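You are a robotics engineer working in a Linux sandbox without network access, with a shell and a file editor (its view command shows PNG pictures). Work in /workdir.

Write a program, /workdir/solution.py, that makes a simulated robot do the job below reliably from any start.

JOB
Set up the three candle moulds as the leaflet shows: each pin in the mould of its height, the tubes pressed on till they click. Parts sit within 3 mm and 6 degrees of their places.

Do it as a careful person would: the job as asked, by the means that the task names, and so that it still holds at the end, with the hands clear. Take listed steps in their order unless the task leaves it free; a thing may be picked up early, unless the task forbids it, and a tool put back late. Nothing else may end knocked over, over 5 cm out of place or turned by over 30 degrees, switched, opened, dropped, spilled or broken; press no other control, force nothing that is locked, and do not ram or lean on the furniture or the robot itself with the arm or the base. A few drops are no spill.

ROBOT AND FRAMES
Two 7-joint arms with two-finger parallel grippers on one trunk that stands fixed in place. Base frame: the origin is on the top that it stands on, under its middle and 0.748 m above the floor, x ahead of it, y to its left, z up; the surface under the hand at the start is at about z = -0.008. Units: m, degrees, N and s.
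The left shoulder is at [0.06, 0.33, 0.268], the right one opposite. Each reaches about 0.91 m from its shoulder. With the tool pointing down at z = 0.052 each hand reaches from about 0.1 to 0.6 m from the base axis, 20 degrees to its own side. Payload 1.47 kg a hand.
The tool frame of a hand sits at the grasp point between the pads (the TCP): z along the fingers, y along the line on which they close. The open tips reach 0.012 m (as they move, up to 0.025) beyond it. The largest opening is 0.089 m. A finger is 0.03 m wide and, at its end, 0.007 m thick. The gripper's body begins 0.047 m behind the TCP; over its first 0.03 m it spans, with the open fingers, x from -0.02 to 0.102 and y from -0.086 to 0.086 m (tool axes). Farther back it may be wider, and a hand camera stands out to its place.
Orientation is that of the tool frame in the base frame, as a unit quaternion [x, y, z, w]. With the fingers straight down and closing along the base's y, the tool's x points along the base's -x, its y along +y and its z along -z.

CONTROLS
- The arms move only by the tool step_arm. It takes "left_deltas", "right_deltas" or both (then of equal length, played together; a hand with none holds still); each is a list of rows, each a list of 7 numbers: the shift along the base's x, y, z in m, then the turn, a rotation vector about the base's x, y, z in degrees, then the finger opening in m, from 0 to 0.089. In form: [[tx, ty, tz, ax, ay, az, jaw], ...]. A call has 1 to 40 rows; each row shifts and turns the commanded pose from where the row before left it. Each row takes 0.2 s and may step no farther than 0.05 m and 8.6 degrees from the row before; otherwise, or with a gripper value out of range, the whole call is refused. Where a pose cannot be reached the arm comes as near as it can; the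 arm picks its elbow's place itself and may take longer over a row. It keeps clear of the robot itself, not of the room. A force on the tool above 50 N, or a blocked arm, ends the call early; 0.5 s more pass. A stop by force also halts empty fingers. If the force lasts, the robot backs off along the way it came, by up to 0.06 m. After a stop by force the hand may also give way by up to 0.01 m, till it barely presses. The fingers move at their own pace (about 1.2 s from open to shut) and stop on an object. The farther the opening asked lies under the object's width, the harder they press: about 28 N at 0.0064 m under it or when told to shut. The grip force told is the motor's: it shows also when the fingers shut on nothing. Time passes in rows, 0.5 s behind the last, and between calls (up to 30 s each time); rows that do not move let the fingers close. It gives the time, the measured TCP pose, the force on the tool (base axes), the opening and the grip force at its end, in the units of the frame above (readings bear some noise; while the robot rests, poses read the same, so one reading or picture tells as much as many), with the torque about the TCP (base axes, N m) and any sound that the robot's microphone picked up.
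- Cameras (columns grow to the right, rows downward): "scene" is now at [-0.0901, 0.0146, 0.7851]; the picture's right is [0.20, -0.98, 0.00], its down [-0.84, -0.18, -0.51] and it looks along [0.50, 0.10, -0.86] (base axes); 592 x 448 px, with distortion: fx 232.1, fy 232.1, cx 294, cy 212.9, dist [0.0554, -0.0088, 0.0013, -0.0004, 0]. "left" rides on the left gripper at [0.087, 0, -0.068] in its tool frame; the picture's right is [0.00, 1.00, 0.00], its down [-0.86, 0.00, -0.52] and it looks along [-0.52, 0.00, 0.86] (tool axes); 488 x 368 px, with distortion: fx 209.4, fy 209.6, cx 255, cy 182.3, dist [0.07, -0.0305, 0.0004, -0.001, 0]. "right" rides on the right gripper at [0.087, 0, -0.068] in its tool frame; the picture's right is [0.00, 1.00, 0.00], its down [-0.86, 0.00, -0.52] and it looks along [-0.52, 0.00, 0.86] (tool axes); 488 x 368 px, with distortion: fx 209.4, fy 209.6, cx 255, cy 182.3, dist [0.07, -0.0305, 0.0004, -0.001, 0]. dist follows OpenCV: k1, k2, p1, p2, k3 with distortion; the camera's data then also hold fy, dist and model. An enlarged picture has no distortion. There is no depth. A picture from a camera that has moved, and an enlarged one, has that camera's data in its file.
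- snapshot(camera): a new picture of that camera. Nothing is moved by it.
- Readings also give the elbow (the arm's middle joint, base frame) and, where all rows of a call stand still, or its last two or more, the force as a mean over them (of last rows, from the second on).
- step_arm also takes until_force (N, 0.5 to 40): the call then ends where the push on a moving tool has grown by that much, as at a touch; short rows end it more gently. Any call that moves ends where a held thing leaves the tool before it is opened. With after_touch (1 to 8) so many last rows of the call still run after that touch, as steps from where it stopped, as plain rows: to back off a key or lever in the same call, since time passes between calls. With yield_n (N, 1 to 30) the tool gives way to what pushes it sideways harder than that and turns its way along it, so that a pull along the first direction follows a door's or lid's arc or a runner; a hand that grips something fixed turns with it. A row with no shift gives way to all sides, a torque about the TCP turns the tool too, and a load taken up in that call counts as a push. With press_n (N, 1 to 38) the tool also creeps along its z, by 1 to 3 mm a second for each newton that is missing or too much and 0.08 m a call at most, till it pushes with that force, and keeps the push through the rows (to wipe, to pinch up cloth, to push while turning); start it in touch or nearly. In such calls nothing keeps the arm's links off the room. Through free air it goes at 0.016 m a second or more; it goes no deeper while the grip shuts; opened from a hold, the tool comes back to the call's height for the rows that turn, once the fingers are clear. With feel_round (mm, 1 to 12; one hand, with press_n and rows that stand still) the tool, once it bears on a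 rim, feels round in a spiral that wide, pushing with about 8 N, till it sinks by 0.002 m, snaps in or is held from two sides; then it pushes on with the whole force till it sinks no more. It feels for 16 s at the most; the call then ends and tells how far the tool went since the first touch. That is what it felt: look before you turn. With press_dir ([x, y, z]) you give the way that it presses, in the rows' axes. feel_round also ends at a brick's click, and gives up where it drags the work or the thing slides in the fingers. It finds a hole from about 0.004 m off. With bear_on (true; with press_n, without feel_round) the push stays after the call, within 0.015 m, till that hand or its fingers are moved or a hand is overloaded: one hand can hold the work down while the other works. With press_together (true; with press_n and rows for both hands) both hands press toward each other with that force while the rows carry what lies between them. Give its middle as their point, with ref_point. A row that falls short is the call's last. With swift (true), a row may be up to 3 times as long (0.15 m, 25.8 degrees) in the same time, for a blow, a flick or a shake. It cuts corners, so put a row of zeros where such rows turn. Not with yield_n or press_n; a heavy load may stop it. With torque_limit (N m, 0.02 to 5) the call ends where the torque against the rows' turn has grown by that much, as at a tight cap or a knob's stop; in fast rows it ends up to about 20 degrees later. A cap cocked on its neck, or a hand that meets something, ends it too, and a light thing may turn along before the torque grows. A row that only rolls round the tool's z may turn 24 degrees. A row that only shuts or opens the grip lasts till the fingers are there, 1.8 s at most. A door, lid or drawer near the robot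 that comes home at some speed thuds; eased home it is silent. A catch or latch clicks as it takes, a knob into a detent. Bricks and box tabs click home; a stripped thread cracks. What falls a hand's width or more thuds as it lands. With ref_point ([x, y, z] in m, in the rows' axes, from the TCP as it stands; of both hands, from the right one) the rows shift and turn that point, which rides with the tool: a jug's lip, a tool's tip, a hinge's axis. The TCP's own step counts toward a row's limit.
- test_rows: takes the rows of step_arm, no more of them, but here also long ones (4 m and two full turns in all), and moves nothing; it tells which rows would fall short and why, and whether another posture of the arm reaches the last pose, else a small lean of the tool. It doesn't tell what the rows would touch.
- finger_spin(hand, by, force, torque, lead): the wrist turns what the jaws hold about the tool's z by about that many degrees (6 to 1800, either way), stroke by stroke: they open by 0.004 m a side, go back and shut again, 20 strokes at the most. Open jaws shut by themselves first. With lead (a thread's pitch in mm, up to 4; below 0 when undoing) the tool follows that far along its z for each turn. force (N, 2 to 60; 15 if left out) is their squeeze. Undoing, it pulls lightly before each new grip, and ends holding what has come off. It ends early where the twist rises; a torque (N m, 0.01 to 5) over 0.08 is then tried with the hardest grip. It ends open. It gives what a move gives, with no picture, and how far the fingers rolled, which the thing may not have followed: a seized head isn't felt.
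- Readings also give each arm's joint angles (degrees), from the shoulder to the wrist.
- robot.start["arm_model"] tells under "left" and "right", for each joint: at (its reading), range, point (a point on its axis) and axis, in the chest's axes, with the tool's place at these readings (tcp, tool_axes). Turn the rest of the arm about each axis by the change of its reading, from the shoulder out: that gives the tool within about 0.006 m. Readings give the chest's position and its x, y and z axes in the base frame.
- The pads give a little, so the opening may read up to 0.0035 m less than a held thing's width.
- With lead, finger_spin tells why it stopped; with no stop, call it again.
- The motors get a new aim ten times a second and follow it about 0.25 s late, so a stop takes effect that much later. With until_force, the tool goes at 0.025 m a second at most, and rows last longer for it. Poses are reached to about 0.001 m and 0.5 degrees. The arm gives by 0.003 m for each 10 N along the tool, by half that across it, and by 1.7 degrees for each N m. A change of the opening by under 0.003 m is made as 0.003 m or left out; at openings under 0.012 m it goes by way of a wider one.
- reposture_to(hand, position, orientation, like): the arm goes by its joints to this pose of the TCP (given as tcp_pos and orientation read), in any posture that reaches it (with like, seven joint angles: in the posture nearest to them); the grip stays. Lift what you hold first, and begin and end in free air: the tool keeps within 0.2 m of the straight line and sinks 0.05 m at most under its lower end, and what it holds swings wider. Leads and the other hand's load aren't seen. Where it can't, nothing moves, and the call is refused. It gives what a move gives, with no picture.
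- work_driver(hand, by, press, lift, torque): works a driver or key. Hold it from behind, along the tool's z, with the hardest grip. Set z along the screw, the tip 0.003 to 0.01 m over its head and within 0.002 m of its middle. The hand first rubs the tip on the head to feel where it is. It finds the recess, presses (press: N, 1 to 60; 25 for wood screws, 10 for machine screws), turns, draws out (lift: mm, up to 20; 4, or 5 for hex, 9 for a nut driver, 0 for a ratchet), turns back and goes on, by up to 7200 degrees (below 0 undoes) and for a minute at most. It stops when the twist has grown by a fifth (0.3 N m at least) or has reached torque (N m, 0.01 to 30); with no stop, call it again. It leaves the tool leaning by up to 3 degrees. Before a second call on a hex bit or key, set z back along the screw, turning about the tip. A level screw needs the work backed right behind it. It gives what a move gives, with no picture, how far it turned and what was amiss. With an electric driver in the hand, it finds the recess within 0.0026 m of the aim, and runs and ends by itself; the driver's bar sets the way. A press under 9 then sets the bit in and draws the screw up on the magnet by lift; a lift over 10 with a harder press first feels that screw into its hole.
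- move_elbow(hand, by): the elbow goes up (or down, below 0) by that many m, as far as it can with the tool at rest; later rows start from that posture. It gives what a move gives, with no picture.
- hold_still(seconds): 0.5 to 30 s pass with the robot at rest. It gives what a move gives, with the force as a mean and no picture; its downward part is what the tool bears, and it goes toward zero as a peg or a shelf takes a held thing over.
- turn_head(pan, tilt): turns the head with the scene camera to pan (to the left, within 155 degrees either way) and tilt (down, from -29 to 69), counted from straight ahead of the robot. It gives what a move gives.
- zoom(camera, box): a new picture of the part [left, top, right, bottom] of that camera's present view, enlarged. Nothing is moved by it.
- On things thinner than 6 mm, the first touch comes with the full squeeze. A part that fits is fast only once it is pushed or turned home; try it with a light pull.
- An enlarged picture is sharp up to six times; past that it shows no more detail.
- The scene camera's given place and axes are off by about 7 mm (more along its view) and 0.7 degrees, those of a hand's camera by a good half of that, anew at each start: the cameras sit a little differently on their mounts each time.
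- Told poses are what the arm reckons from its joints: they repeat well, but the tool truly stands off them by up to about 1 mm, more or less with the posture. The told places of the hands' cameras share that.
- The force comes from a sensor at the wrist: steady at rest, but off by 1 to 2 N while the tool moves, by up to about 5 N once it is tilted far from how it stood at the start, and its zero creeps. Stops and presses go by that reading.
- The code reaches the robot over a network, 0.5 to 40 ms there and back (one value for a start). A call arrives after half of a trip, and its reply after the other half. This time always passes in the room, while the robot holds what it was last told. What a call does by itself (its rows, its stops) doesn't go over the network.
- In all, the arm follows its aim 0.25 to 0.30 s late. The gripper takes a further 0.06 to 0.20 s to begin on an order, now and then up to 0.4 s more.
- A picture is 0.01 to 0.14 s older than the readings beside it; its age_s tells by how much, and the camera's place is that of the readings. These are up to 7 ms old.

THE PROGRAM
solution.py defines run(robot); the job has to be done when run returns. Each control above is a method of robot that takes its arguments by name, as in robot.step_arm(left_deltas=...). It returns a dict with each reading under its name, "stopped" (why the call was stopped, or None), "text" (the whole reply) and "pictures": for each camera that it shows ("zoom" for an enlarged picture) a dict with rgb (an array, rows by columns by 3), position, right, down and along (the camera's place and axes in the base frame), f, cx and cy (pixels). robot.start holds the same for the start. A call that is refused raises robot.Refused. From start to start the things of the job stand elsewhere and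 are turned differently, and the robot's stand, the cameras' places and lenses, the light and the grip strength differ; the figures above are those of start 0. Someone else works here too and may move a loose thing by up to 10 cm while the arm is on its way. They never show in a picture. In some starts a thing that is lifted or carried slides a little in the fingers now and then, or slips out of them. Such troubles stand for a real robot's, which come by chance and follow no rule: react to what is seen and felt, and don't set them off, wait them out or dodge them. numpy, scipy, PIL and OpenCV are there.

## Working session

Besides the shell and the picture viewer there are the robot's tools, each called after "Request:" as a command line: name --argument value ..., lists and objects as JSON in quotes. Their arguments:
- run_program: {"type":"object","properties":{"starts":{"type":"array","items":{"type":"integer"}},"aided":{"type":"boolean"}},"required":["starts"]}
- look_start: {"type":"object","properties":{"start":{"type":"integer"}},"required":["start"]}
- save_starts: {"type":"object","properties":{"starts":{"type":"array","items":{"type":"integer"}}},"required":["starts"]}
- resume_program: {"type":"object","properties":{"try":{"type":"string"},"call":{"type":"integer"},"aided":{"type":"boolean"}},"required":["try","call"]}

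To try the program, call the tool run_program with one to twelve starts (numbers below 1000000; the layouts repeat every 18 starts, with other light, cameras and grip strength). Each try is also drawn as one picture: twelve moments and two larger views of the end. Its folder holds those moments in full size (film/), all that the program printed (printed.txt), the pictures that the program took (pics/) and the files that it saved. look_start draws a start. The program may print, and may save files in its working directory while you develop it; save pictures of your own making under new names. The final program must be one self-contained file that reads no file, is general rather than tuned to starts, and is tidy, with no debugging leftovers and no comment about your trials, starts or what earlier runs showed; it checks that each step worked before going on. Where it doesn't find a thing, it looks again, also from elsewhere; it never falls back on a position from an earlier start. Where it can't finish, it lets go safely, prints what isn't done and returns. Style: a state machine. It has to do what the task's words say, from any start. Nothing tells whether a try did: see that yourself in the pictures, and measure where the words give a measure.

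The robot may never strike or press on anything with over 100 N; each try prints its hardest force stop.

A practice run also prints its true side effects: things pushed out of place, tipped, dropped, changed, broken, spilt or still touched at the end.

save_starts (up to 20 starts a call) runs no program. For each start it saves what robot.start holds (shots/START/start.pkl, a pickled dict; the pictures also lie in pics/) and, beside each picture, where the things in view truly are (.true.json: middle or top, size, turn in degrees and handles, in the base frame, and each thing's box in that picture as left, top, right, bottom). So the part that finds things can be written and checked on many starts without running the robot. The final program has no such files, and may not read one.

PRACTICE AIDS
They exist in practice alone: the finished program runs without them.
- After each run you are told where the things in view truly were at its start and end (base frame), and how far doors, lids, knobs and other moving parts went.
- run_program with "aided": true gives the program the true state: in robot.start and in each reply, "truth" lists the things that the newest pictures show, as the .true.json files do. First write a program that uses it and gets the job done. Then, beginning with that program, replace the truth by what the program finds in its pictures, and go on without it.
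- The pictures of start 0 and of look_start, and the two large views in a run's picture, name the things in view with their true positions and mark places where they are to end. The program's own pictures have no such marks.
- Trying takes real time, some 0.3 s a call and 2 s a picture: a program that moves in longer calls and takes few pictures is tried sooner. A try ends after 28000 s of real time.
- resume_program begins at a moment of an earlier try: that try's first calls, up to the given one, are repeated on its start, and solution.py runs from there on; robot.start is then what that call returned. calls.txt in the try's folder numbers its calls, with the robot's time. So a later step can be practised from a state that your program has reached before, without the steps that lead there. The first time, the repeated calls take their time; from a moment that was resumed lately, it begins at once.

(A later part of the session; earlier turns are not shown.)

```bash
cd /workdir && wc -l src/* dev/* && cat build.sh
```

```text
    86 src/a_base.py
   190 src/b_parts.py
   355 src/c_vision.py
   229 src/d_arm.py
   209 src/e_bench.py
   478 src/f_job.py
    64 dev/cal.pkl
    14 dev/cmp.py
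    18 dev/ds.py
    23 dev/e1.py
    42 dev/e2.py
    33 dev/e3.py
    15 dev/e4.py
    27 dev/e5.py
    52 dev/e6.py
    98 dev/e7.py
    34 dev/e8.py
    30 dev/kin.py
    25 dev/rect.py
    28 dev/t_survey.py
    70 dev/v0.py
    19 dev/v1.py
    76 dev/wrap.py
    51 dev/xlib.py
  2266 total
#!/bin/sh
# ./build.sh        -> final program ; ./build.sh dev [faults file] -> with logging wrapper
cd /workdir; if [ "$1" = dev ]; then cat src/*.py $2 dev/wrap.py > solution.py; else cat src/*.py > solution.py; fi; python3 -c "import ast;ast.parse(open('solution.py').read())"
```

```bash
cd /workdir && cat src/a_base.py src/b_parts.py
```

```text
"""Sets up three candle moulds on their plate: plugs, pins, tubes, caps.

The parts are found by matching their outlines to the edges in the hand
cameras' pictures. A state machine takes one part after the other from where
it lies to its place, and looks again before and after every contact.
"""
import copy
import enum
import functools
import itertools
from typing import NamedTuple

import cv2
import numpy as np
from scipy.spatial import cKDTree
from scipy.spatial.transform import Rotation

MM = 0.001
UP = np.array([0.0, 0.0, 1.0])


# ---------------------------------------------------------------- geometry

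def length(v):
    return float(np.linalg.norm(v))


def unit(v):
    return np.asarray(v, float) / max(length(v), 1e-12)


def flat(v):
    """The level part of a vector."""
    return np.asarray(v, float) * [1, 1, 0]


def turn(axis, degrees):
    """The matrix of a turn about an axis."""
    return cv2.Rodrigues(unit(axis) * np.radians(degrees))[0]


def rotation_vector(matrix):
    return Rotation.from_matrix(matrix).as_rotvec()


def angle(a, b):
    """The angle between two vectors, in degrees."""
    return float(np.degrees(np.arccos(np.clip(unit(a) @ unit(b), -1, 1))))


def turn_between(first, second):
    """The turn from one set of axes to another, as a rotation vector in degrees."""
    return np.degrees(rotation_vector(second @ first.T))


def swing(a, b):
    """The shortest turn that takes direction a to direction b."""
    return turn(np.cross(a, b), angle(a, b))


def heading(v):
    return float(np.degrees(np.arctan2(v[1], v[0])))


def wrap(degrees, period=360.0):
    return (degrees + period / 2) % period - period / 2


def attitude(yaw, lean=0.0):
    """Axes whose z leans from upright towards the heading yaw."""
    return turn(UP, yaw) @ turn([0, 1, 0], lean)


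def pointing_down(yaw, tilt=0.0):
    """Tool axes with the camera's side towards yaw; a tilt raises that side."""
    return turn(UP, yaw) @ turn([1, 0, 0], 180) @ turn([0, 1, 0], tilt)


def grid(*axes):
    """All combinations of the values given for each coordinate, one a row."""
    return np.stack(np.meshgrid(*axes, indexing="ij"), -1).reshape(-1, len(axes)).astype(float)


def steps(low, high, step):
    """Even steps from low to high, none longer than step."""
    return np.linspace(low, high, int(np.ceil(abs(high - low) / step - 1e-9)) + 1)


# ------------------------------------------------------------------- parts

KINDS = ("plug", "pin", "tube", "cap")
SIZES = ("small", "medium", "large")
RED, YELLOW, TEAL, GREY, BROWN = range(5)

# Proportions of the kit in mm; its scale is measured on the plate.
TUBE_RADIUS = (17.0, 20.0, 23.0)
TUBE_LENGTH = (50.0, 65.0, 80.0)
RING_PITCH = 92.0
PLATE_HALF = (140.0, 45.0)
PLATE_THICKNESS = 10.0


def circle(radius, height, count):
    a = np.linspace(0, 2 * np.pi, count, endpoint=False)
    return np.c_[radius * np.cos(a), radius * np.sin(a), np.full(count, height)]


def straight_edges(bars):
    """Points and tangents along straight edges, each given by its two ends."""
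    points, tangents = np.zeros((0, 3)), np.zeros((0, 3))
    for start, end in np.array(bars, float):
        along = np.linspace(start, end, int(np.linalg.norm(end - start) ** 0.6) + 2)[1:-1]
        points = np.vstack([points, along])
        tangents = np.vstack([tangents, np.tile(unit(end - start), (len(along), 1))])
    return points, tangents


class Shape:
    """A turned part, with its foot at the origin and z as its axis. Measures are given in mm.

    solids: (inner radius, outer radius, bottom, top) of the rings that it is made of.
    rims: (radius, height) of its round edges.
    bars: the ends of its straight edges.
    """

    def __init__(self, colour, solids, rims, bars=()):
        self.solids = np.array(solids, float) * MM
        self.radius, self.height = self.solids[:, 1].max(), self.solids[:, 3].max()
        rounds = np.vstack([circle(radius, z, int(1.6 * radius) + 4) for radius, z in rims])
        points, tangents = straight_edges(bars)
        self.points = np.vstack([rounds, points]) * MM
        self.tangents = np.vstack([np.cross(UP, rounds) / np.hypot(*rounds.T[:2])[:, None], tangents])
        self.walls = np.array([(outer, z) for _, outer, bottom, top in solids if top - bottom > 3.5
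                               for z in steps(bottom + 1.5, top - 1.5, 3.5)]) * MM
        self.paint = np.vstack([circle((inner + outer) / 2, z, 6) for inner, outer, bottom, top in solids
                                for z in steps(bottom + 1, top - 1, 20)[1:]]) * MM
        self.colours = np.full(len(self.paint), colour)
        self.hull = np.vstack([circle(outer, z, int(outer) + 3) for _, outer, bottom, top in solids
                               for z in steps(bottom, top, 7)]) * MM

    def outline(self, eye):
        """Points and tangents of the edges that show from the eye."""
        radius, z = np.tile(self.walls, (2, 1)).T
        spread = np.arccos(np.clip(radius / (np.hypot(eye[0], eye[1]) + 1e-9), 0, 1))
        a = np.arctan2(eye[1], eye[0]) + spread * np.repeat([1, -1], len(self.walls))
        sides = np.c_[radius * np.cos(a), radius * np.sin(a), z][spread > 0.3]
        points = np.vstack([self.points, sides])
        tangents = np.vstack([self.tangents, np.tile(UP, (len(sides), 1))])
        shown = ~self.hides(points, eye, -0.3 * MM)
        return points[shown], tangents[shown]

    def hides(self, points, eye, margin):
        """Which points the part, grown by the margin, hides from the eye."""
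        inner, outer, bottom, top = (self.solids + np.array([-1, 1, -1, 1]) * margin).T[:, :, None]
        ray = eye - points + 1e-9
        ends = np.array([bottom - points[:, 2], top - points[:, 2]]) / ray[:, 2]
        enter, leave = np.clip(np.sort(ends, axis=0), 0, 1)
        a, b = (ray[:, :2] ** 2).sum(1), (ray[:, :2] * points[:, :2]).sum(1)
        along = np.array([np.clip(-b / a, enter, leave), enter, leave])
        radii = np.sqrt(np.abs(a * along ** 2 + 2 * b * along + (points[:, :2] ** 2).sum(1)))
        return ((leave > enter) & (radii[0] < outer) & (radii.max(0) > inner)).any(0)


class PlateShape:
    """The plate with its three rings: origin in the middle of its top, x towards the large ring."""

    def __init__(self):
        ends = np.array([(1, 1, 0), (1, -1, 0), (-1, -1, 0), (-1, 1, 0)]) * [*PLATE_HALF, 0]
        points, tangents = straight_edges([(ends[i - 1], ends[i]) for i in range(4)])
        self.border = points * MM, tangents
        self.seats = np.outer([-1, 0, 1], [RING_PITCH * MM, 0, 0])
        self.rings = [shape_of("ring", size) for size in range(3)]
        self.paint = np.vstack([ring.paint + seat for ring, seat in zip(self.rings, self.seats)])
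        self.colours = np.concatenate([ring.colours for ring in self.rings])
        self.hull = grid(*(steps(-half, half, 6) for half in PLATE_HALF), [0]) * MM
        self.radius, self.height = PLATE_HALF[0] * MM, 0.0

    def outline(self, eye):
        edges = [self.border]
        for ring, seat in zip(self.rings, self.seats):
            points, tangents = ring.outline(eye - seat)
            edges.append((points + seat, tangents))
        return [np.vstack(rows) for rows in zip(*edges)]


@functools.lru_cache(maxsize=None)
def shape_of(kind, size):
    r, tall = TUBE_RADIUS[size], TUBE_LENGTH[size]
    if kind == "plug":
        return Shape(size, [(0, r + 2.9, 0, 7), (0, r - 2.3, 7, 18.4), (0, r - 5, 18.4, 21.4)],
                     [(r + 2.9, 1), (r + 2.9, 6.8), (r - 2.3, 8), (r - 2.3, 18.3), (r - 5, 21.4), (3.7, 21.4)])
    if kind == "pin":
        return Shape(GREY, [(0, 2, 0, tall + 16)], [(1.2, 0), (1.2, tall + 16)])
    if kind == "tube":
        return Shape(GREY, [(r - 2, r, 0, tall)], [(r, 0.5), (r - 2, 0), (r, tall - 0.5), (r - 2, tall)])
    if kind == "cap":
        return Shape(size, [(r + 0.7, r + 3.7, 0, 8), (r - 2.3, r + 3.7, 8, 12), (2.4, 7.4, 8, 14)],
                     [(r + 3.7, 0.2), (r + 0.7, 0), (r + 3.7, 11.7), (r - 2.3, 12), (r - 2.3, 8),
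                      (7.4, 13.8), (7.4, 8), (2.4, 14)],
                     [((x * 7, y, 12), (x * (r - 2), y, 12)) for x in (-1, 1) for y in (-3, 3)])
    if kind == "stand":
        return Shape(BROWN, [(0, 11, 0, 16)], [(11, 0), (11, 16)])
    if kind == "ring":
        return Shape(size, [(r + 3.5, r + 8, 0, 4.3), (r + 5.5, r + 8, 4.3, 6)],
                     [(r + 8, 0.4), (r + 8, 5.6), (r + 3.5, 4.3), (r + 3.5, 0)])
    return PlateShape()


class Thing:
    """A part of the kit at the place where it is believed to be."""

    def __init__(self, kind, size, foot, axes, scale):
        self.kind, self.size, self.scale = kind, size, scale
        self.foot, self.axes = np.array(foot, float), axes
        self.shape = shape_of(kind, size)
        self.score = 0.0

    def __str__(self):
        return f"{SIZES[self.size]} {self.kind}"

    @property
    def key(self):
        return self.kind, self.size

    @property
    def axis(self):
        return self.axes[:, 2]

    @property
    def radius(self):
        return self.shape.radius * self.scale

    @property
    def height(self):
        return self.shape.height * self.scale

    @property
    def middle(self):
        return self.foot + self.axis * self.height / 2

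    @property
    def top(self):
        return self.foot + self.axis * self.height

    @property
    def hull(self):
        return self.to_world(self.shape.hull)

    @property
    def lies(self):
        """Whether it is on its side."""
        return abs(self.axis[2]) < 0.75

    def to_world(self, points):
        return self.foot + self.scale * np.asarray(points) @ self.axes.T

    def to_own(self, points):
        return (points - self.foot) @ self.axes / self.scale

    def moved(self, shift=0.0, rotation=np.eye(3), about=None):
        """A copy that is turned about a point (its middle if none is given), then shifted."""
        about = self.middle if about is None else about
        other = copy.copy(self)
        other.foot, other.axes = about + rotation @ (self.foot - about) + shift, rotation @ self.axes
        return other

    def reversed(self):
        """A copy that is turned end for end."""
        return self.moved(0, turn(self.axes[:, 0], 180))

    def outline(self, eye):
        points, tangents = self.shape.outline(self.to_own(eye))
        return self.to_world(points), tangents @ self.axes.T

    def hides(self, points, eye):
        return self.shape.hides(self.to_own(points), self.to_own(eye), 0.3 * MM)
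```

```bash
cd /workdir && cat src/c_vision.py
```

```text
# ------------------------------------------------------------------ gripper

FULL_OPENING = 0.089

# Low and high corners, in tool axes, of boxes round the gripper's body, its camera and the wrist.
BODY_BOXES = np.array([[[-40, -65, -160], [40, 65, -60]], [[20, -50, -130], [115, 50, -47]],
                       [[-50, -50, -300], [50, 50, -150]]]) * MM


class Pose(NamedTuple):
    """The place and the axes of a tool."""

    tcp: np.ndarray
    axes: np.ndarray

    def shifted(self, shift):
        return Pose(self.tcp + shift, self.axes)

    def backed(self, distance):
        return self.shifted(-distance * self.axes[:, 2])

    def no_lower(self, height):
        return self.shifted(UP * max(height - self.tcp[2], 0))

    def turned(self, degrees):
        return Pose(self.tcp, turn(UP, degrees) @ self.axes)

    def to_world(self, thing):
        return thing.moved(self.tcp, self.axes, np.zeros(3))

    def to_tool(self, thing):
        return thing.moved(-self.tcp, self.axes.T, self.tcp)


def finger_reach(jaw):
    """How far the fingertips stand out beyond the TCP; their linkage swings on an arc."""
    return np.sqrt(0.055 ** 2 - (jaw / 2 - 0.009) ** 2) - 0.030


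def finger_boxes(jaw):
    """Low and high corners, in tool axes, of boxes round the fingers."""
    boxes = np.array([[[-15, 0, -45], [15, 7, 0]], [[-15, 0, -45], [15, 14, -9]],
                      [[-16, 0, -64], [16, 30, -42]], [[-18, 8, -100], [18, 56, -56]]]) * MM
    boxes += [0, jaw / 2, finger_reach(jaw)]
    return np.vstack([boxes, np.sort(boxes * [1, -1, 1], axis=1)])


def corners(box):
    return grid(*box.T)


# ------------------------------------------------------------------- seeing

DIRECTIONS = 12
FIXED = 1e-9


def ramp(value, low, high):
    return np.clip((value - low) / (high - low), 0, 1)


def find_edges(rgb):
    """Sub-pixel places and normal angles of a picture's sharp edges."""
    image = rgb.astype(np.float32)
    level = cv2.GaussianBlur(image, (0, 0), 4) + 40
    image = cv2.GaussianBlur(image, (0, 0), 1.1)
    du, dv = (cv2.Sobel(image, -1, *order, scale=1 / 8) / level for order in ((1, 0), (0, 1)))
    straight, diagonal = (du * du - dv * dv).mean(2), (2 * du * dv).mean(2)
    normal, strength = np.arctan2(diagonal, straight) / 2, np.sqrt(np.hypot(straight, diagonal))
    rows, columns = np.indices(strength.shape, dtype=np.float32)
    cos, sin = np.cos(normal), np.sin(normal)
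    far_back, back, ahead, far_ahead = (cv2.remap(strength, columns + t * cos, rows + t * sin, cv2.INTER_LINEAR)
                                        for t in (-3, -1, 1, 3))
    grain = max(2.5 * np.percentile(strength, 35), 0.005)
    crest = (strength > back) & (strength >= ahead) & (strength - np.minimum(far_back, far_ahead) > grain)
    _, chain, stats, _ = cv2.connectedComponentsWithStats(crest.astype(np.uint8))
    crest &= stats[chain, cv2.CC_STAT_AREA] >= 6
    offset = 0.5 * (back - ahead)[crest] / (back + ahead - 2 * strength - 1e-9)[crest]
    return np.c_[columns[crest] + offset * cos[crest], rows[crest] + offset * sin[crest]], normal[crest]


def find_colours(rgb):
    """For each colour of the kit, how well each pixel goes with it (0 to 1)."""
    r, g, b = np.log(cv2.blur(rgb.astype(np.float32), (3, 3)) + 8).transpose(2, 0, 1)
    warm, blue = r - g, b - g
    red = ramp(warm + 0.3 * blue, 0.2, 0.4)
    yellow = ramp(-blue, 0.35, 0.55) * (1 - red)
    teal = ramp(-warm, 0.13, 0.28)
    grey = (1 - red) * (1 - teal) * ramp(blue, -0.65, -0.4)
    brown = ramp(warm - 0.5 * blue, 0.15, 0.3) * (1 - red) * ramp(blue, -0.8, -0.6)
    return np.array([red, yellow, teal, grey, brown])


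def edge_keys(pixels, normals):
    """Coordinates in which edges are near each other if both their places and their ways are."""
    return np.c_[pixels, 8 * np.cos(2 * normals), 8 * np.sin(2 * normals)]


class View:
    """An enlarged picture of a hand's camera, with its edges and colours."""

    def __init__(self, picture, mount_error, pose, jaw):
        self.rgb = np.asarray(picture["rgb"])
        self.focal, self.centre = picture["f"], np.array([picture["cx"], picture["cy"]])
        self.told_eye = np.array(picture["position"])
        self.told_axes = Rotation.from_matrix(np.c_[picture["right"], picture["down"], picture["along"]]).as_matrix()
        self.correct(mount_error)
        self.free = np.zeros(self.rgb.shape[:2], np.uint8)
        self.free[3:-3, 3:-3] = 1
        for box in finger_boxes(jaw) + [[-0.7 * MM], [0.7 * MM]]:
            pixels = self.project(pose.tcp + corners(box) @ pose.axes.T)[0]
            cv2.fillConvexPoly(self.free, cv2.convexHull(pixels.round().astype(np.int32)), 0)
        self.edges, self.normals = find_edges(self.rgb)
        self.tree = cKDTree(edge_keys(self.edges, self.normals))
        self.colours = find_colours(self.rgb)

    def correct(self, mount_error):
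        """Allows for the camera's shift and turn on its mount, given in its own axes."""
        self.eye = self.told_eye + self.told_axes @ mount_error[:3]
        self.axes = self.told_axes @ cv2.Rodrigues(mount_error[3:])[0]

    def distances(self):
        """For each direction, the pixels from every point to the next edge that runs that way."""
        maps = []
        rows, columns = self.cells(self.edges)
        for index in range(DIRECTIONS):
            near = np.abs(wrap(np.degrees(self.normals) - 180 * index / DIRECTIONS, 180)) < 18
            blank = np.ones_like(self.free)
            blank[rows[near], columns[near]] = 0
            maps.append(cv2.distanceTransform(blank, cv2.DIST_L2, 3))
        return np.array(maps)

    def project(self, points):
        """The pixels of points, and the size of a pixel at their distance."""
        local = (points - self.eye) @ self.axes
        pixel = np.maximum(local[..., 2], 0.01) / self.focal
        return local[..., :2] / pixel[..., None] + self.centre, pixel

    def cells(self, pixels):
        height, width = self.free.shape
        whole = (pixels + 0.5).astype(int)
        return np.clip(whole[..., 1], 0, height - 1), np.clip(whole[..., 0], 0, width - 1)

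    def shows(self, points):
        return self.free[self.cells(self.project(points)[0])] > 0

    def unhidden(self, points, others):
        clear = np.ones(len(points), bool)
        for other in others:
            clear &= ~other.hides(points, self.eye)
        return clear

    def trace(self, points, tangents):
        """Pixels, normal angles and pixel sizes of points on edges."""
        pixels, size = self.project(points)
        way = self.project(points + 0.1 * MM * tangents)[0] - pixels
        return pixels, np.arctan2(way[:, 0], -way[:, 1]), size

    def match(self, points, tangents, tolerance):
        """Pairs points on edges with the picture's edges.

        Gives how well each one is met (0 to 1), how far its edge lies off across
        its way (m), and the direction in space that this is measured along.
        """
        pixels, normals, size = self.trace(points, tangents)
        distance, index = self.tree.query(edge_keys(pixels, normals))
        across = np.c_[np.cos(normals), np.sin(normals)]
        offset = ((np.vstack([self.edges, self.centre])[index] - pixels) * across).sum(1) * size
        slope = np.c_[across, -((pixels - self.centre) * across).sum(1) / self.focal] @ self.axes.T
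        return np.exp(-(np.maximum(distance - 0.7, 0) / np.maximum(tolerance / size, 1.3)) ** 2), offset, slope

    def visible_outline(self, thing, others):
        points, tangents = thing.outline(self.eye)
        seen = self.shows(points) & self.unhidden(points, others)
        return points[seen], tangents[seen]

    def scan(self, thing, shifts, tolerance, others):
        """Sums and counts of edge and colour agreement for the thing at each of the shifts."""
        origin, size = self.project(thing.middle)
        offsets = (self.project(thing.middle + shifts)[0] - origin)[:, None]
        points, tangents = thing.outline(self.eye)
        chosen = np.flatnonzero(self.unhidden(points, others))[::1 + len(points) // 90]
        pixels, normals, _ = self.trace(points[chosen], tangents[chosen])
        ways = np.round(normals / np.pi * DIRECTIONS).astype(int) % DIRECTIONS
        edge_cells = self.cells(pixels + offsets)
        paint_cells = self.cells(self.project(thing.to_world(thing.shape.paint))[0] + offsets)
        edges = np.maximum(1 - (self.distances[(ways, *edge_cells)] / max(tolerance / size, 2)) ** 2, 0)
        paint = self.colours[(thing.shape.colours, *paint_cells)]
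        edge_free, paint_free = self.free[edge_cells], self.free[paint_cells]
        return np.array([(edges * edge_free).sum(1), edge_free.sum(1), (paint * paint_free).sum(1), paint_free.sum(1)])


def rating(edges, edge_count, paint, paint_count):
    """How well a thing is seen (0 to 1), from sums and counts of edge and colour agreement."""
    return edges / (edge_count + 8) * ramp((paint + 1) / (paint_count + 1), 0.15, 0.7)


def rate(thing, views, others=()):
    totals = np.zeros(4)
    for view in views:
        met = view.match(*view.visible_outline(thing, others), 0.7 * MM)[0]
        paint = thing.to_world(thing.shape.paint)
        seen = view.shows(paint) & view.unhidden(paint, others)
        painted = view.colours[(thing.shape.colours, *view.cells(view.project(paint)[0]))][seen]
        totals += met.sum(), len(met), painted.sum(), len(painted)
    return float(rating(*totals))


def freedom(shift, tilt, scale=FIXED, axes=np.eye(3)):
    """How firmly a fit holds to its first guess: spreads in mm and degrees along the axes, and of the scale."""
    firmness = np.eye(7) / scale ** 2
    firmness[:3, :3] = axes / np.square(np.multiply(shift, MM)) @ axes.T
    firmness[3:6, 3:6] = axes / np.square(np.radians(tilt)) @ axes.T
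    return firmness


def fit(thing, views, firmness, reach, others=(), pivot=None, mount_error=None):
    """The thing, moved till its outline lies on the edges that are within reach.

    With a mount error, that is fitted as well, in place.
    """
    prior = np.diag(np.repeat([0, 1 / 0.005 ** 2, 1 / 0.01 ** 2], [7, 3, 3]))
    prior[:7, :7] = firmness
    count = 7 if mount_error is None else 13
    pivot = thing.middle if pivot is None else pivot
    change = np.zeros(13)
    for tolerance in np.geomspace(reach, 0.5 * MM, 7 if mount_error is None else 24):
        normal, pull = prior.copy(), -prior @ change
        for view in views:
            points, tangents = view.visible_outline(thing, others)
            met, offset, slope = view.match(points, tangents, tolerance)
            weight = met / ((0.5 * MM) ** 2 + view.project(points)[1] ** 2 + tolerance ** 2)
            lever = points - pivot
            effect = np.c_[slope, np.cross(lever, slope), (lever * slope).sum(1),
                           -slope @ view.axes, np.cross(slope, points - view.eye) @ view.axes]
            normal += effect.T @ (effect * weight[:, None])
            pull += effect.T @ (offset * weight)
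        step = np.linalg.solve(normal[:count, :count], pull[:count])
        change[:count] += step
        thing = thing.moved(step[:3] + step[6] * (thing.foot - pivot), cv2.Rodrigues(step[3:6])[0], pivot)
        thing.scale *= 1 + step[6]
        pivot = pivot + step[:3]
        if mount_error is not None:
            mount_error += step[7:]
            for view in views:
                view.correct(mount_error)
    thing.score = rate(thing, views, others)
    return thing


def search(guesses, shifts, views, spacing, firmness, others=(), tries=4):
    """Fits of the most promising of the guesses at the shifts, best first."""
    leads = []
    for guess in guesses:
        totals = sum((view.scan(guess, shifts, 1.1 * spacing, others) for view in views), np.zeros((4, len(shifts))))
        scores = rating(*totals)
        leads.append((scores.max(), guess.moved(shifts[scores.argmax()])))
    tried = []
    for _, lead in sorted(leads, key=lambda pair: -pair[0]):
        ends = lead.hull[::7]
        if all(np.abs(ends - other.hull[::7]).max() > 1.5 * spacing for other in tried):
            tried.append(lead)
        if len(tried) == tries:
            break
    return sorted((fit(lead, views, firmness, spacing, others) for lead in tried), key=lambda thing: -thing.score)


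def level_shifts(reach, spacing):
    return grid(steps(-reach, reach, spacing), steps(-reach, reach, spacing), [0])


# --------------------------------------------------------------- searching

TILE = 0.08
RESTING = freedom((20, 20, 4), (6, 6, 30))
UPRIGHT = freedom((20, 20, 2), (FIXED, FIXED, 30))

# The ways in which each kind may lie on a level top, as (heading, lean).
REST_POSES = {
    "plug": [(0, 0), (0, 180)] + [(yaw, 114) for yaw in range(0, 360, 24)],
    "pin": [(yaw, 90) for yaw in range(0, 180, 6)],
    "tube": [(0, 0)] + [(yaw, 90) for yaw in range(0, 180, 10)],
    "cap": [(yaw, lean) for yaw in range(0, 180, 20) for lean in (0, 90, 180)],
    "stand": [(0, 0)],
    "ring": [(0, 0)],
}


def laid_down(kind, size, scale, spot, axes):
    """A part with its middle over the spot and its lowest point level with it."""
    thing = Thing(kind, size, np.zeros(3), axes, scale)
    return thing.moved(spot - flat(thing.middle) - UP * thing.hull[:, 2].min())


def sweep(kind, size, scale, spots, views, others=(), tries=8):
    """Fits of a part that lies in the tile round any of the spots, best first."""
    poses = [laid_down(kind, size, scale, 0, attitude(*pose)) for pose in REST_POSES[kind]]
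    guesses = [pose.moved(spot) for spot in spots for pose in poses]
    firmness = RESTING if kind in KINDS else UPRIGHT
    found = search(guesses, level_shifts(TILE / 2, 4 * MM), views, 4 * MM, firmness, (), tries)
    for thing in found:
        thing.score = rate(thing, views, others)
    return sorted(found, key=lambda thing: -thing.score)


def tiles(centre, reach):
    return centre + level_shifts(reach - TILE / 2, TILE)


def find_plate(views, centre, scale=None):
    """The plate that best joins two rings of different colours, or None."""
    rings = [ring for size in range(3) for ring in sweep("ring", size, scale or 1.0, tiles(centre, 0.32), views, tries=4)]
    firmness = freedom((20, 20, 1), (FIXED, FIXED, 5), FIXED if scale else 0.05)
    plates = []
    for first, second in itertools.combinations(rings, 2):
        pitch = flat(second.foot - first.foot) / max(second.size - first.size, FIXED)
        measured = np.linalg.norm(pitch) / (RING_PITCH * MM)
        if 0.82 < measured < 1.18:
            middle = flat(first.foot + pitch * (1 - first.size)) + UP * centre[2]
            plates.append(fit(Thing("plate", 0, middle, attitude(heading(pitch)), scale or measured), views, firmness, 5 * MM))
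    return max((plate for plate in plates if plate.score > 0.3), key=lambda plate: plate.score, default=None)


def end_contrast(pin, views, others, top=True):
    """How plainly the pin's sides show just short of one end and not beyond it (-1 to 1)."""
    shares = []
    for start in (-13, 2):
        beyond = (start + np.arange(11)) * MM
        axis_points = pin.top + np.outer(beyond, pin.axis) if top else pin.foot - np.outer(beyond, pin.axis)
        met, weight = 0.0, 2.0
        for view in views:
            sideways = np.cross(unit(view.eye - axis_points[5]), pin.axis)
            points = np.vstack([axis_points + side * pin.radius * unit(sideways) for side in (1, -1)])
            points = points[view.shows(points) & view.unhidden(points, others)]
            met += sideways @ sideways * view.match(points, pin.axis, 0.7 * MM)[0].sum()
            weight += sideways @ sideways * len(points)
        shares.append(met / weight)
    return shares[0] - shares[1]


def standing_pins(foot, scale, views, others):
    """The three lengths of pin, fitted to one that stands on this foot and scored by how its top end shows."""
    upright = Thing("pin", 0, foot, np.eye(3), scale)
    guesses = [upright.moved(0, cv2.Rodrigues(np.radians(lean))[0], foot) for lean in level_shifts(4, 2)]
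    firmness = freedom((1, 1, FIXED), (2, 2, FIXED))
    best = max(guesses, key=lambda guess: rating(*sum(view.scan(guess, np.zeros((1, 3)), 2 * MM, others) for view in views)))
    pins = []
    for size in range(3):
        best = fit(Thing("pin", size, best.foot, best.axes, scale), views, firmness, (2 - size / 2) * MM, others, foot)
        best.score = end_contrast(best, views, others)
        pins.append(best)
    return pins
```

```bash
cd /workdir && cat src/d_arm.py
```

```text
# --------------------------------------------------------------------- arms

class Trouble(Exception):
    """A step has not worked out."""


class OutOfReach(Trouble):
    """The arm cannot take a pose."""


# The usual posture, then two with the wrist turned over, which reach close to the arm's own column.
POSTURES = np.radians([[0, 0, 0, 120, 0, 57, 0], [46, -20, -35, 160, 155, -40, 0], [-46, -20, 35, 160, -155, -40, 0]])


class Arm:
    """The kinematics of one arm."""

    def __init__(self, start, side):
        model, chest = start["arm_model"][side], np.array(start["chest position"])
        self.home = np.radians(model["at"])
        self.limits = np.radians(np.add(model["range"], np.outer([6, 6, 6, 3, 6, 6, 12], [1, -1]))).T
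        self.points = model["point"] + chest
        self.directions = [unit(axis) for axis in model["axis"]]
        self.tool = Pose(model["tcp"] + chest, np.transpose(model["tool_axes"]))
        self.shoulder = self.points[0]

    def azimuth(self, point):
        return heading(point - self.shoulder)

    def forward(self, joints):
        """The tool's pose, and how it shifts and turns with each joint."""
        rotation, shift, points, directions = np.eye(3), np.zeros(3), [], []
        for direction, point, change in zip(self.directions, self.points, joints - self.home):
            points.append(rotation @ point + shift)
            directions.append(rotation @ direction)
            own = cv2.Rodrigues(direction * change)[0]
            rotation, shift = rotation @ own, shift + rotation @ (point - own @ point)
        pose = Pose(rotation @ self.tool.tcp + shift, rotation @ self.tool.axes)
        return pose, np.c_[np.cross(directions, pose.tcp - points), directions].T

    def settle(self, pose, joints, kept):
        """Joint angles near the given ones that reach the pose, changing the kept joints least; or None."""
        wanted, weights = joints, np.repeat([1, 0.3], 3)
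        for count in range(60):
            reached, rates = self.forward(joints)
            rates = rates * weights[:, None]
            error = np.r_[pose.tcp - reached.tcp, rotation_vector(pose.axes @ reached.axes.T)] * weights
            damping = 1e-3 if count < 15 else 1e-5
            step = np.linalg.solve(rates.T @ rates + damping * np.diag(kept + 1),
                                   rates.T @ error + damping * kept * (wanted - joints))
            joints = np.clip(joints + step / max(np.abs(step).max() / 0.4, 1), *self.limits)
            if count > 15 and np.abs(step).max() < 1e-3:
                break
        return joints if length(error) < MM else None

    def solve(self, pose, posture):
        """Joint angles that reach the pose in one of the postures, or None."""
        sense = self.directions[0][2]
        joints = posture.copy()
        joints[0] += sense * np.radians(self.azimuth(pose.backed(0.25).tcp))
        twist = self.forward(joints)[0].axes.T @ pose.axes
        joints[6] = sense * np.arctan2(twist[1, 0] - twist[0, 1], twist[0, 0] + twist[1, 1])
        return self.settle(pose, joints, np.array([0, 0, posture[4] == 0, 0, 1, 0, 0]))

    def postures(self, *poses):
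        """The postures in which all the poses are reached."""
        return (posture for posture in POSTURES if all(self.solve(pose, posture) is not None for pose in poses))

    def reaches(self, *poses):
        return next(self.postures(*poses), None) is not None


class Hand:
    """One arm's gripper and camera."""

    def __init__(self, robot, side):
        self.robot, self.side = robot, side
        self.outward = 1 if side == "left" else -1
        self.arm = Arm(robot.start, side)
        self.jaw, self.parked = FULL_OPENING, False
        self.held, self.held_width = None, 0.0
        self.clicks = 0
        self.read(robot.start)
        self.lens = robot.start["pictures"][side]
        self.eye = (self.lens["position"] - self.pose.tcp) @ self.pose.axes
        self.eye_axes = self.pose.axes.T @ np.c_[self.lens["right"], self.lens["down"], self.lens["along"]]
        self.mount_error = np.zeros(6)

    def read(self, reply):
        tcp, orientation, joints, force = (np.array(reply[f"{self.side}_{name}"], float)
                                           for name in ("tcp_pos", "orientation", "joint angles", "wrist_force"))
        self.pose = Pose(tcp, Rotation.from_quat(orientation).as_matrix())
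        self.joints, self.force = np.radians(joints), force
        self.width, self.squeeze = reply[f"{self.side}_grip_width"], reply[f"{self.side}_gripper_force"]
        self.stopped = reply["stopped"] or ""
        self.listen(reply)

    def listen(self, reply):
        self.clicks += any(sound in str(reply.get("heard")) for sound in ("snap", "click"))

    @property
    def load(self):
        """The held part, in the base frame."""
        return self.pose.to_world(self.held)

    def boxes(self, jaw=None):
        """Boxes, in tool axes, round the gripper and what it holds."""
        load = [[self.held.hull.min(0), self.held.hull.max(0)]] if self.held else np.zeros((0, 2, 3))
        return np.vstack([finger_boxes(self.width if jaw is None else jaw), BODY_BOXES, load])

    def look(self, point, span):
        """An enlarged picture that takes in about the span round the point."""
        lens = self.lens
        ray = ((point - self.pose.tcp) @ self.pose.axes - self.eye) @ self.eye_axes
        height, width = lens["rgb"].shape[:2]
        last = np.array([width - 1, height - 1])
        half = np.clip(span / ray[2] * lens["f"] / height, 1 / 6, 0.9) * last / 2
        middle = np.clip(lens["f"] * ray[:2] / ray[2] + [lens["cx"], lens["cy"]], half, last - half)
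        reply = self.robot.zoom(camera=self.side, box=np.r_[middle - half, middle + half].round(1).tolist())
        self.listen(reply)
        return View(reply["pictures"]["zoom"], self.mount_error, self.pose, self.width)

    def viewpoint(self, point, yaw):
        """A pose whose camera looks down on the point from high up on the side given by yaw."""
        axes = pointing_down(yaw, -12)
        return Pose(point + 0.42 * attitude(yaw, 28)[:, 2] - axes @ self.eye, axes)

    def play(self, rows, **options):
        rows = [[*map(float, row), float(self.jaw)] for row in rows]
        reply = self.robot.step_arm(**{f"{self.side}_deltas": rows}, **options)
        self.read(reply)
        if any("out of reach" in name for name in reply):
            raise OutOfReach(f"the {self.side} arm fell short")

    def rows_through(self, poses, pace):
        rows = []
        for first, second in zip([self.pose, *poses], poses):
            shift, rotation = second.tcp - first.tcp, turn_between(first.axes, second.axes)
            count = int(max(length(shift) / pace, length(rotation) / 8)) + 1
            rows += [np.r_[shift, rotation] / count] * count
        return rows if len(rows) <= 40 else self.rows_through(poses, 1.3 * pace)

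    def move(self, *poses, pace=0.03):
        """Goes through the poses in straight lines."""
        self.play(self.rows_through(poses, pace))
        interrupted = self.stopped
        self.check_hold()
        if "left the tool" in interrupted:
            self.play(self.rows_through(poses[-1:], pace))
            interrupted = self.stopped
        if interrupted:
            raise Trouble(f"the {self.side} hand met something")

    def feel(self, *poses, pace=0.004):
        """Goes through the poses slowly, and tells whether it has stopped at a touch."""
        self.play(self.rows_through(poses, pace), until_force=4.0)
        touched = "force" in self.stopped
        self.check_hold()
        return touched

    def swing_to(self, pose, joints):
        """Goes to the pose by the joints, and tells whether the robot has done so."""
        try:
            self.read(self.robot.reposture_to(hand=self.side, position=pose.tcp.tolist(), like=np.degrees(joints).tolist(),
                                              orientation=Rotation.from_matrix(pose.axes).as_quat().tolist()))
        except self.robot.Refused:
            return False
        self.check_hold()
        if length(self.pose.tcp - pose.tcp) > 0.01:
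            raise Trouble(f"the {self.side} hand stopped on its way")
        return True

    def push(self, force, unloaded, depth):
        """From a touch, pushes down till the force is reached, something clicks or it has sunk by the depth.

        It gives way sideways, and takes the load off again at the end.
        """
        start, clicks, ordered = self.pose.tcp, self.clicks, np.zeros(3)
        for _ in range(24):
            load = self.force - unloaded
            if load[2] > force or self.clicks > clicks or start[2] - self.pose.tcp[2] > depth:
                break
            shift = np.r_[np.clip(0.4 * load[:2], -2, 2), -np.clip(0.7 * (force - load[2]) + 1, 1.5, 3)] * MM
            self.play([np.r_[shift, 0, 0, 0], np.zeros(6)])
            ordered += shift
        deepest = self.pose
        self.play(self.rows_through([deepest.shifted(deepest.tcp - start - ordered)], 0.01))
        self.check_hold()
        return deepest

    def set_jaw(self, jaw):
        if abs(jaw - self.jaw) > 0.5 * MM:
            self.jaw = min(jaw, FULL_OPENING)
            self.play([np.zeros(6)])

    def take(self, part, width):
        """Closes the fingers on a part that is this wide between them; plugs are soft and get a light grip."""
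        self.set_jaw(width - 8 * MM if part.kind == "plug" else 0.0)
        if not max(width - 4.5 * MM, width / 2) < self.width < width + 2.5 * MM:
            return False
        part = self.pose.to_tool(part)
        self.held = part.moved([0, -part.middle[1], 0], swing(part.axis, part.axis * [1, 0, 1]))
        self.held_width = self.width
        return True

    def release(self):
        self.held = None
        self.set_jaw(self.width + 16 * MM)

    def rest(self):
        """Lets the hand settle, and checks that it still holds its part."""
        self.read(self.robot.hold_still(seconds=0.5))
        self.check_hold()

    def check_hold(self):
        if self.held and (self.squeeze < 3 or "left the tool" in self.stopped):
            self.read(self.robot.hold_still(seconds=1.5))
        if self.held and self.width < self.held_width - 2.5 * MM:
            raise Dropped(self)


class Dropped(Trouble):
    """A part is no longer between the fingers."""

    def __init__(self, hand):
        super().__init__(f"the {hand.held} slipped out of the {hand.side} hand")
        self.part, hand.held = hand.load, None
```

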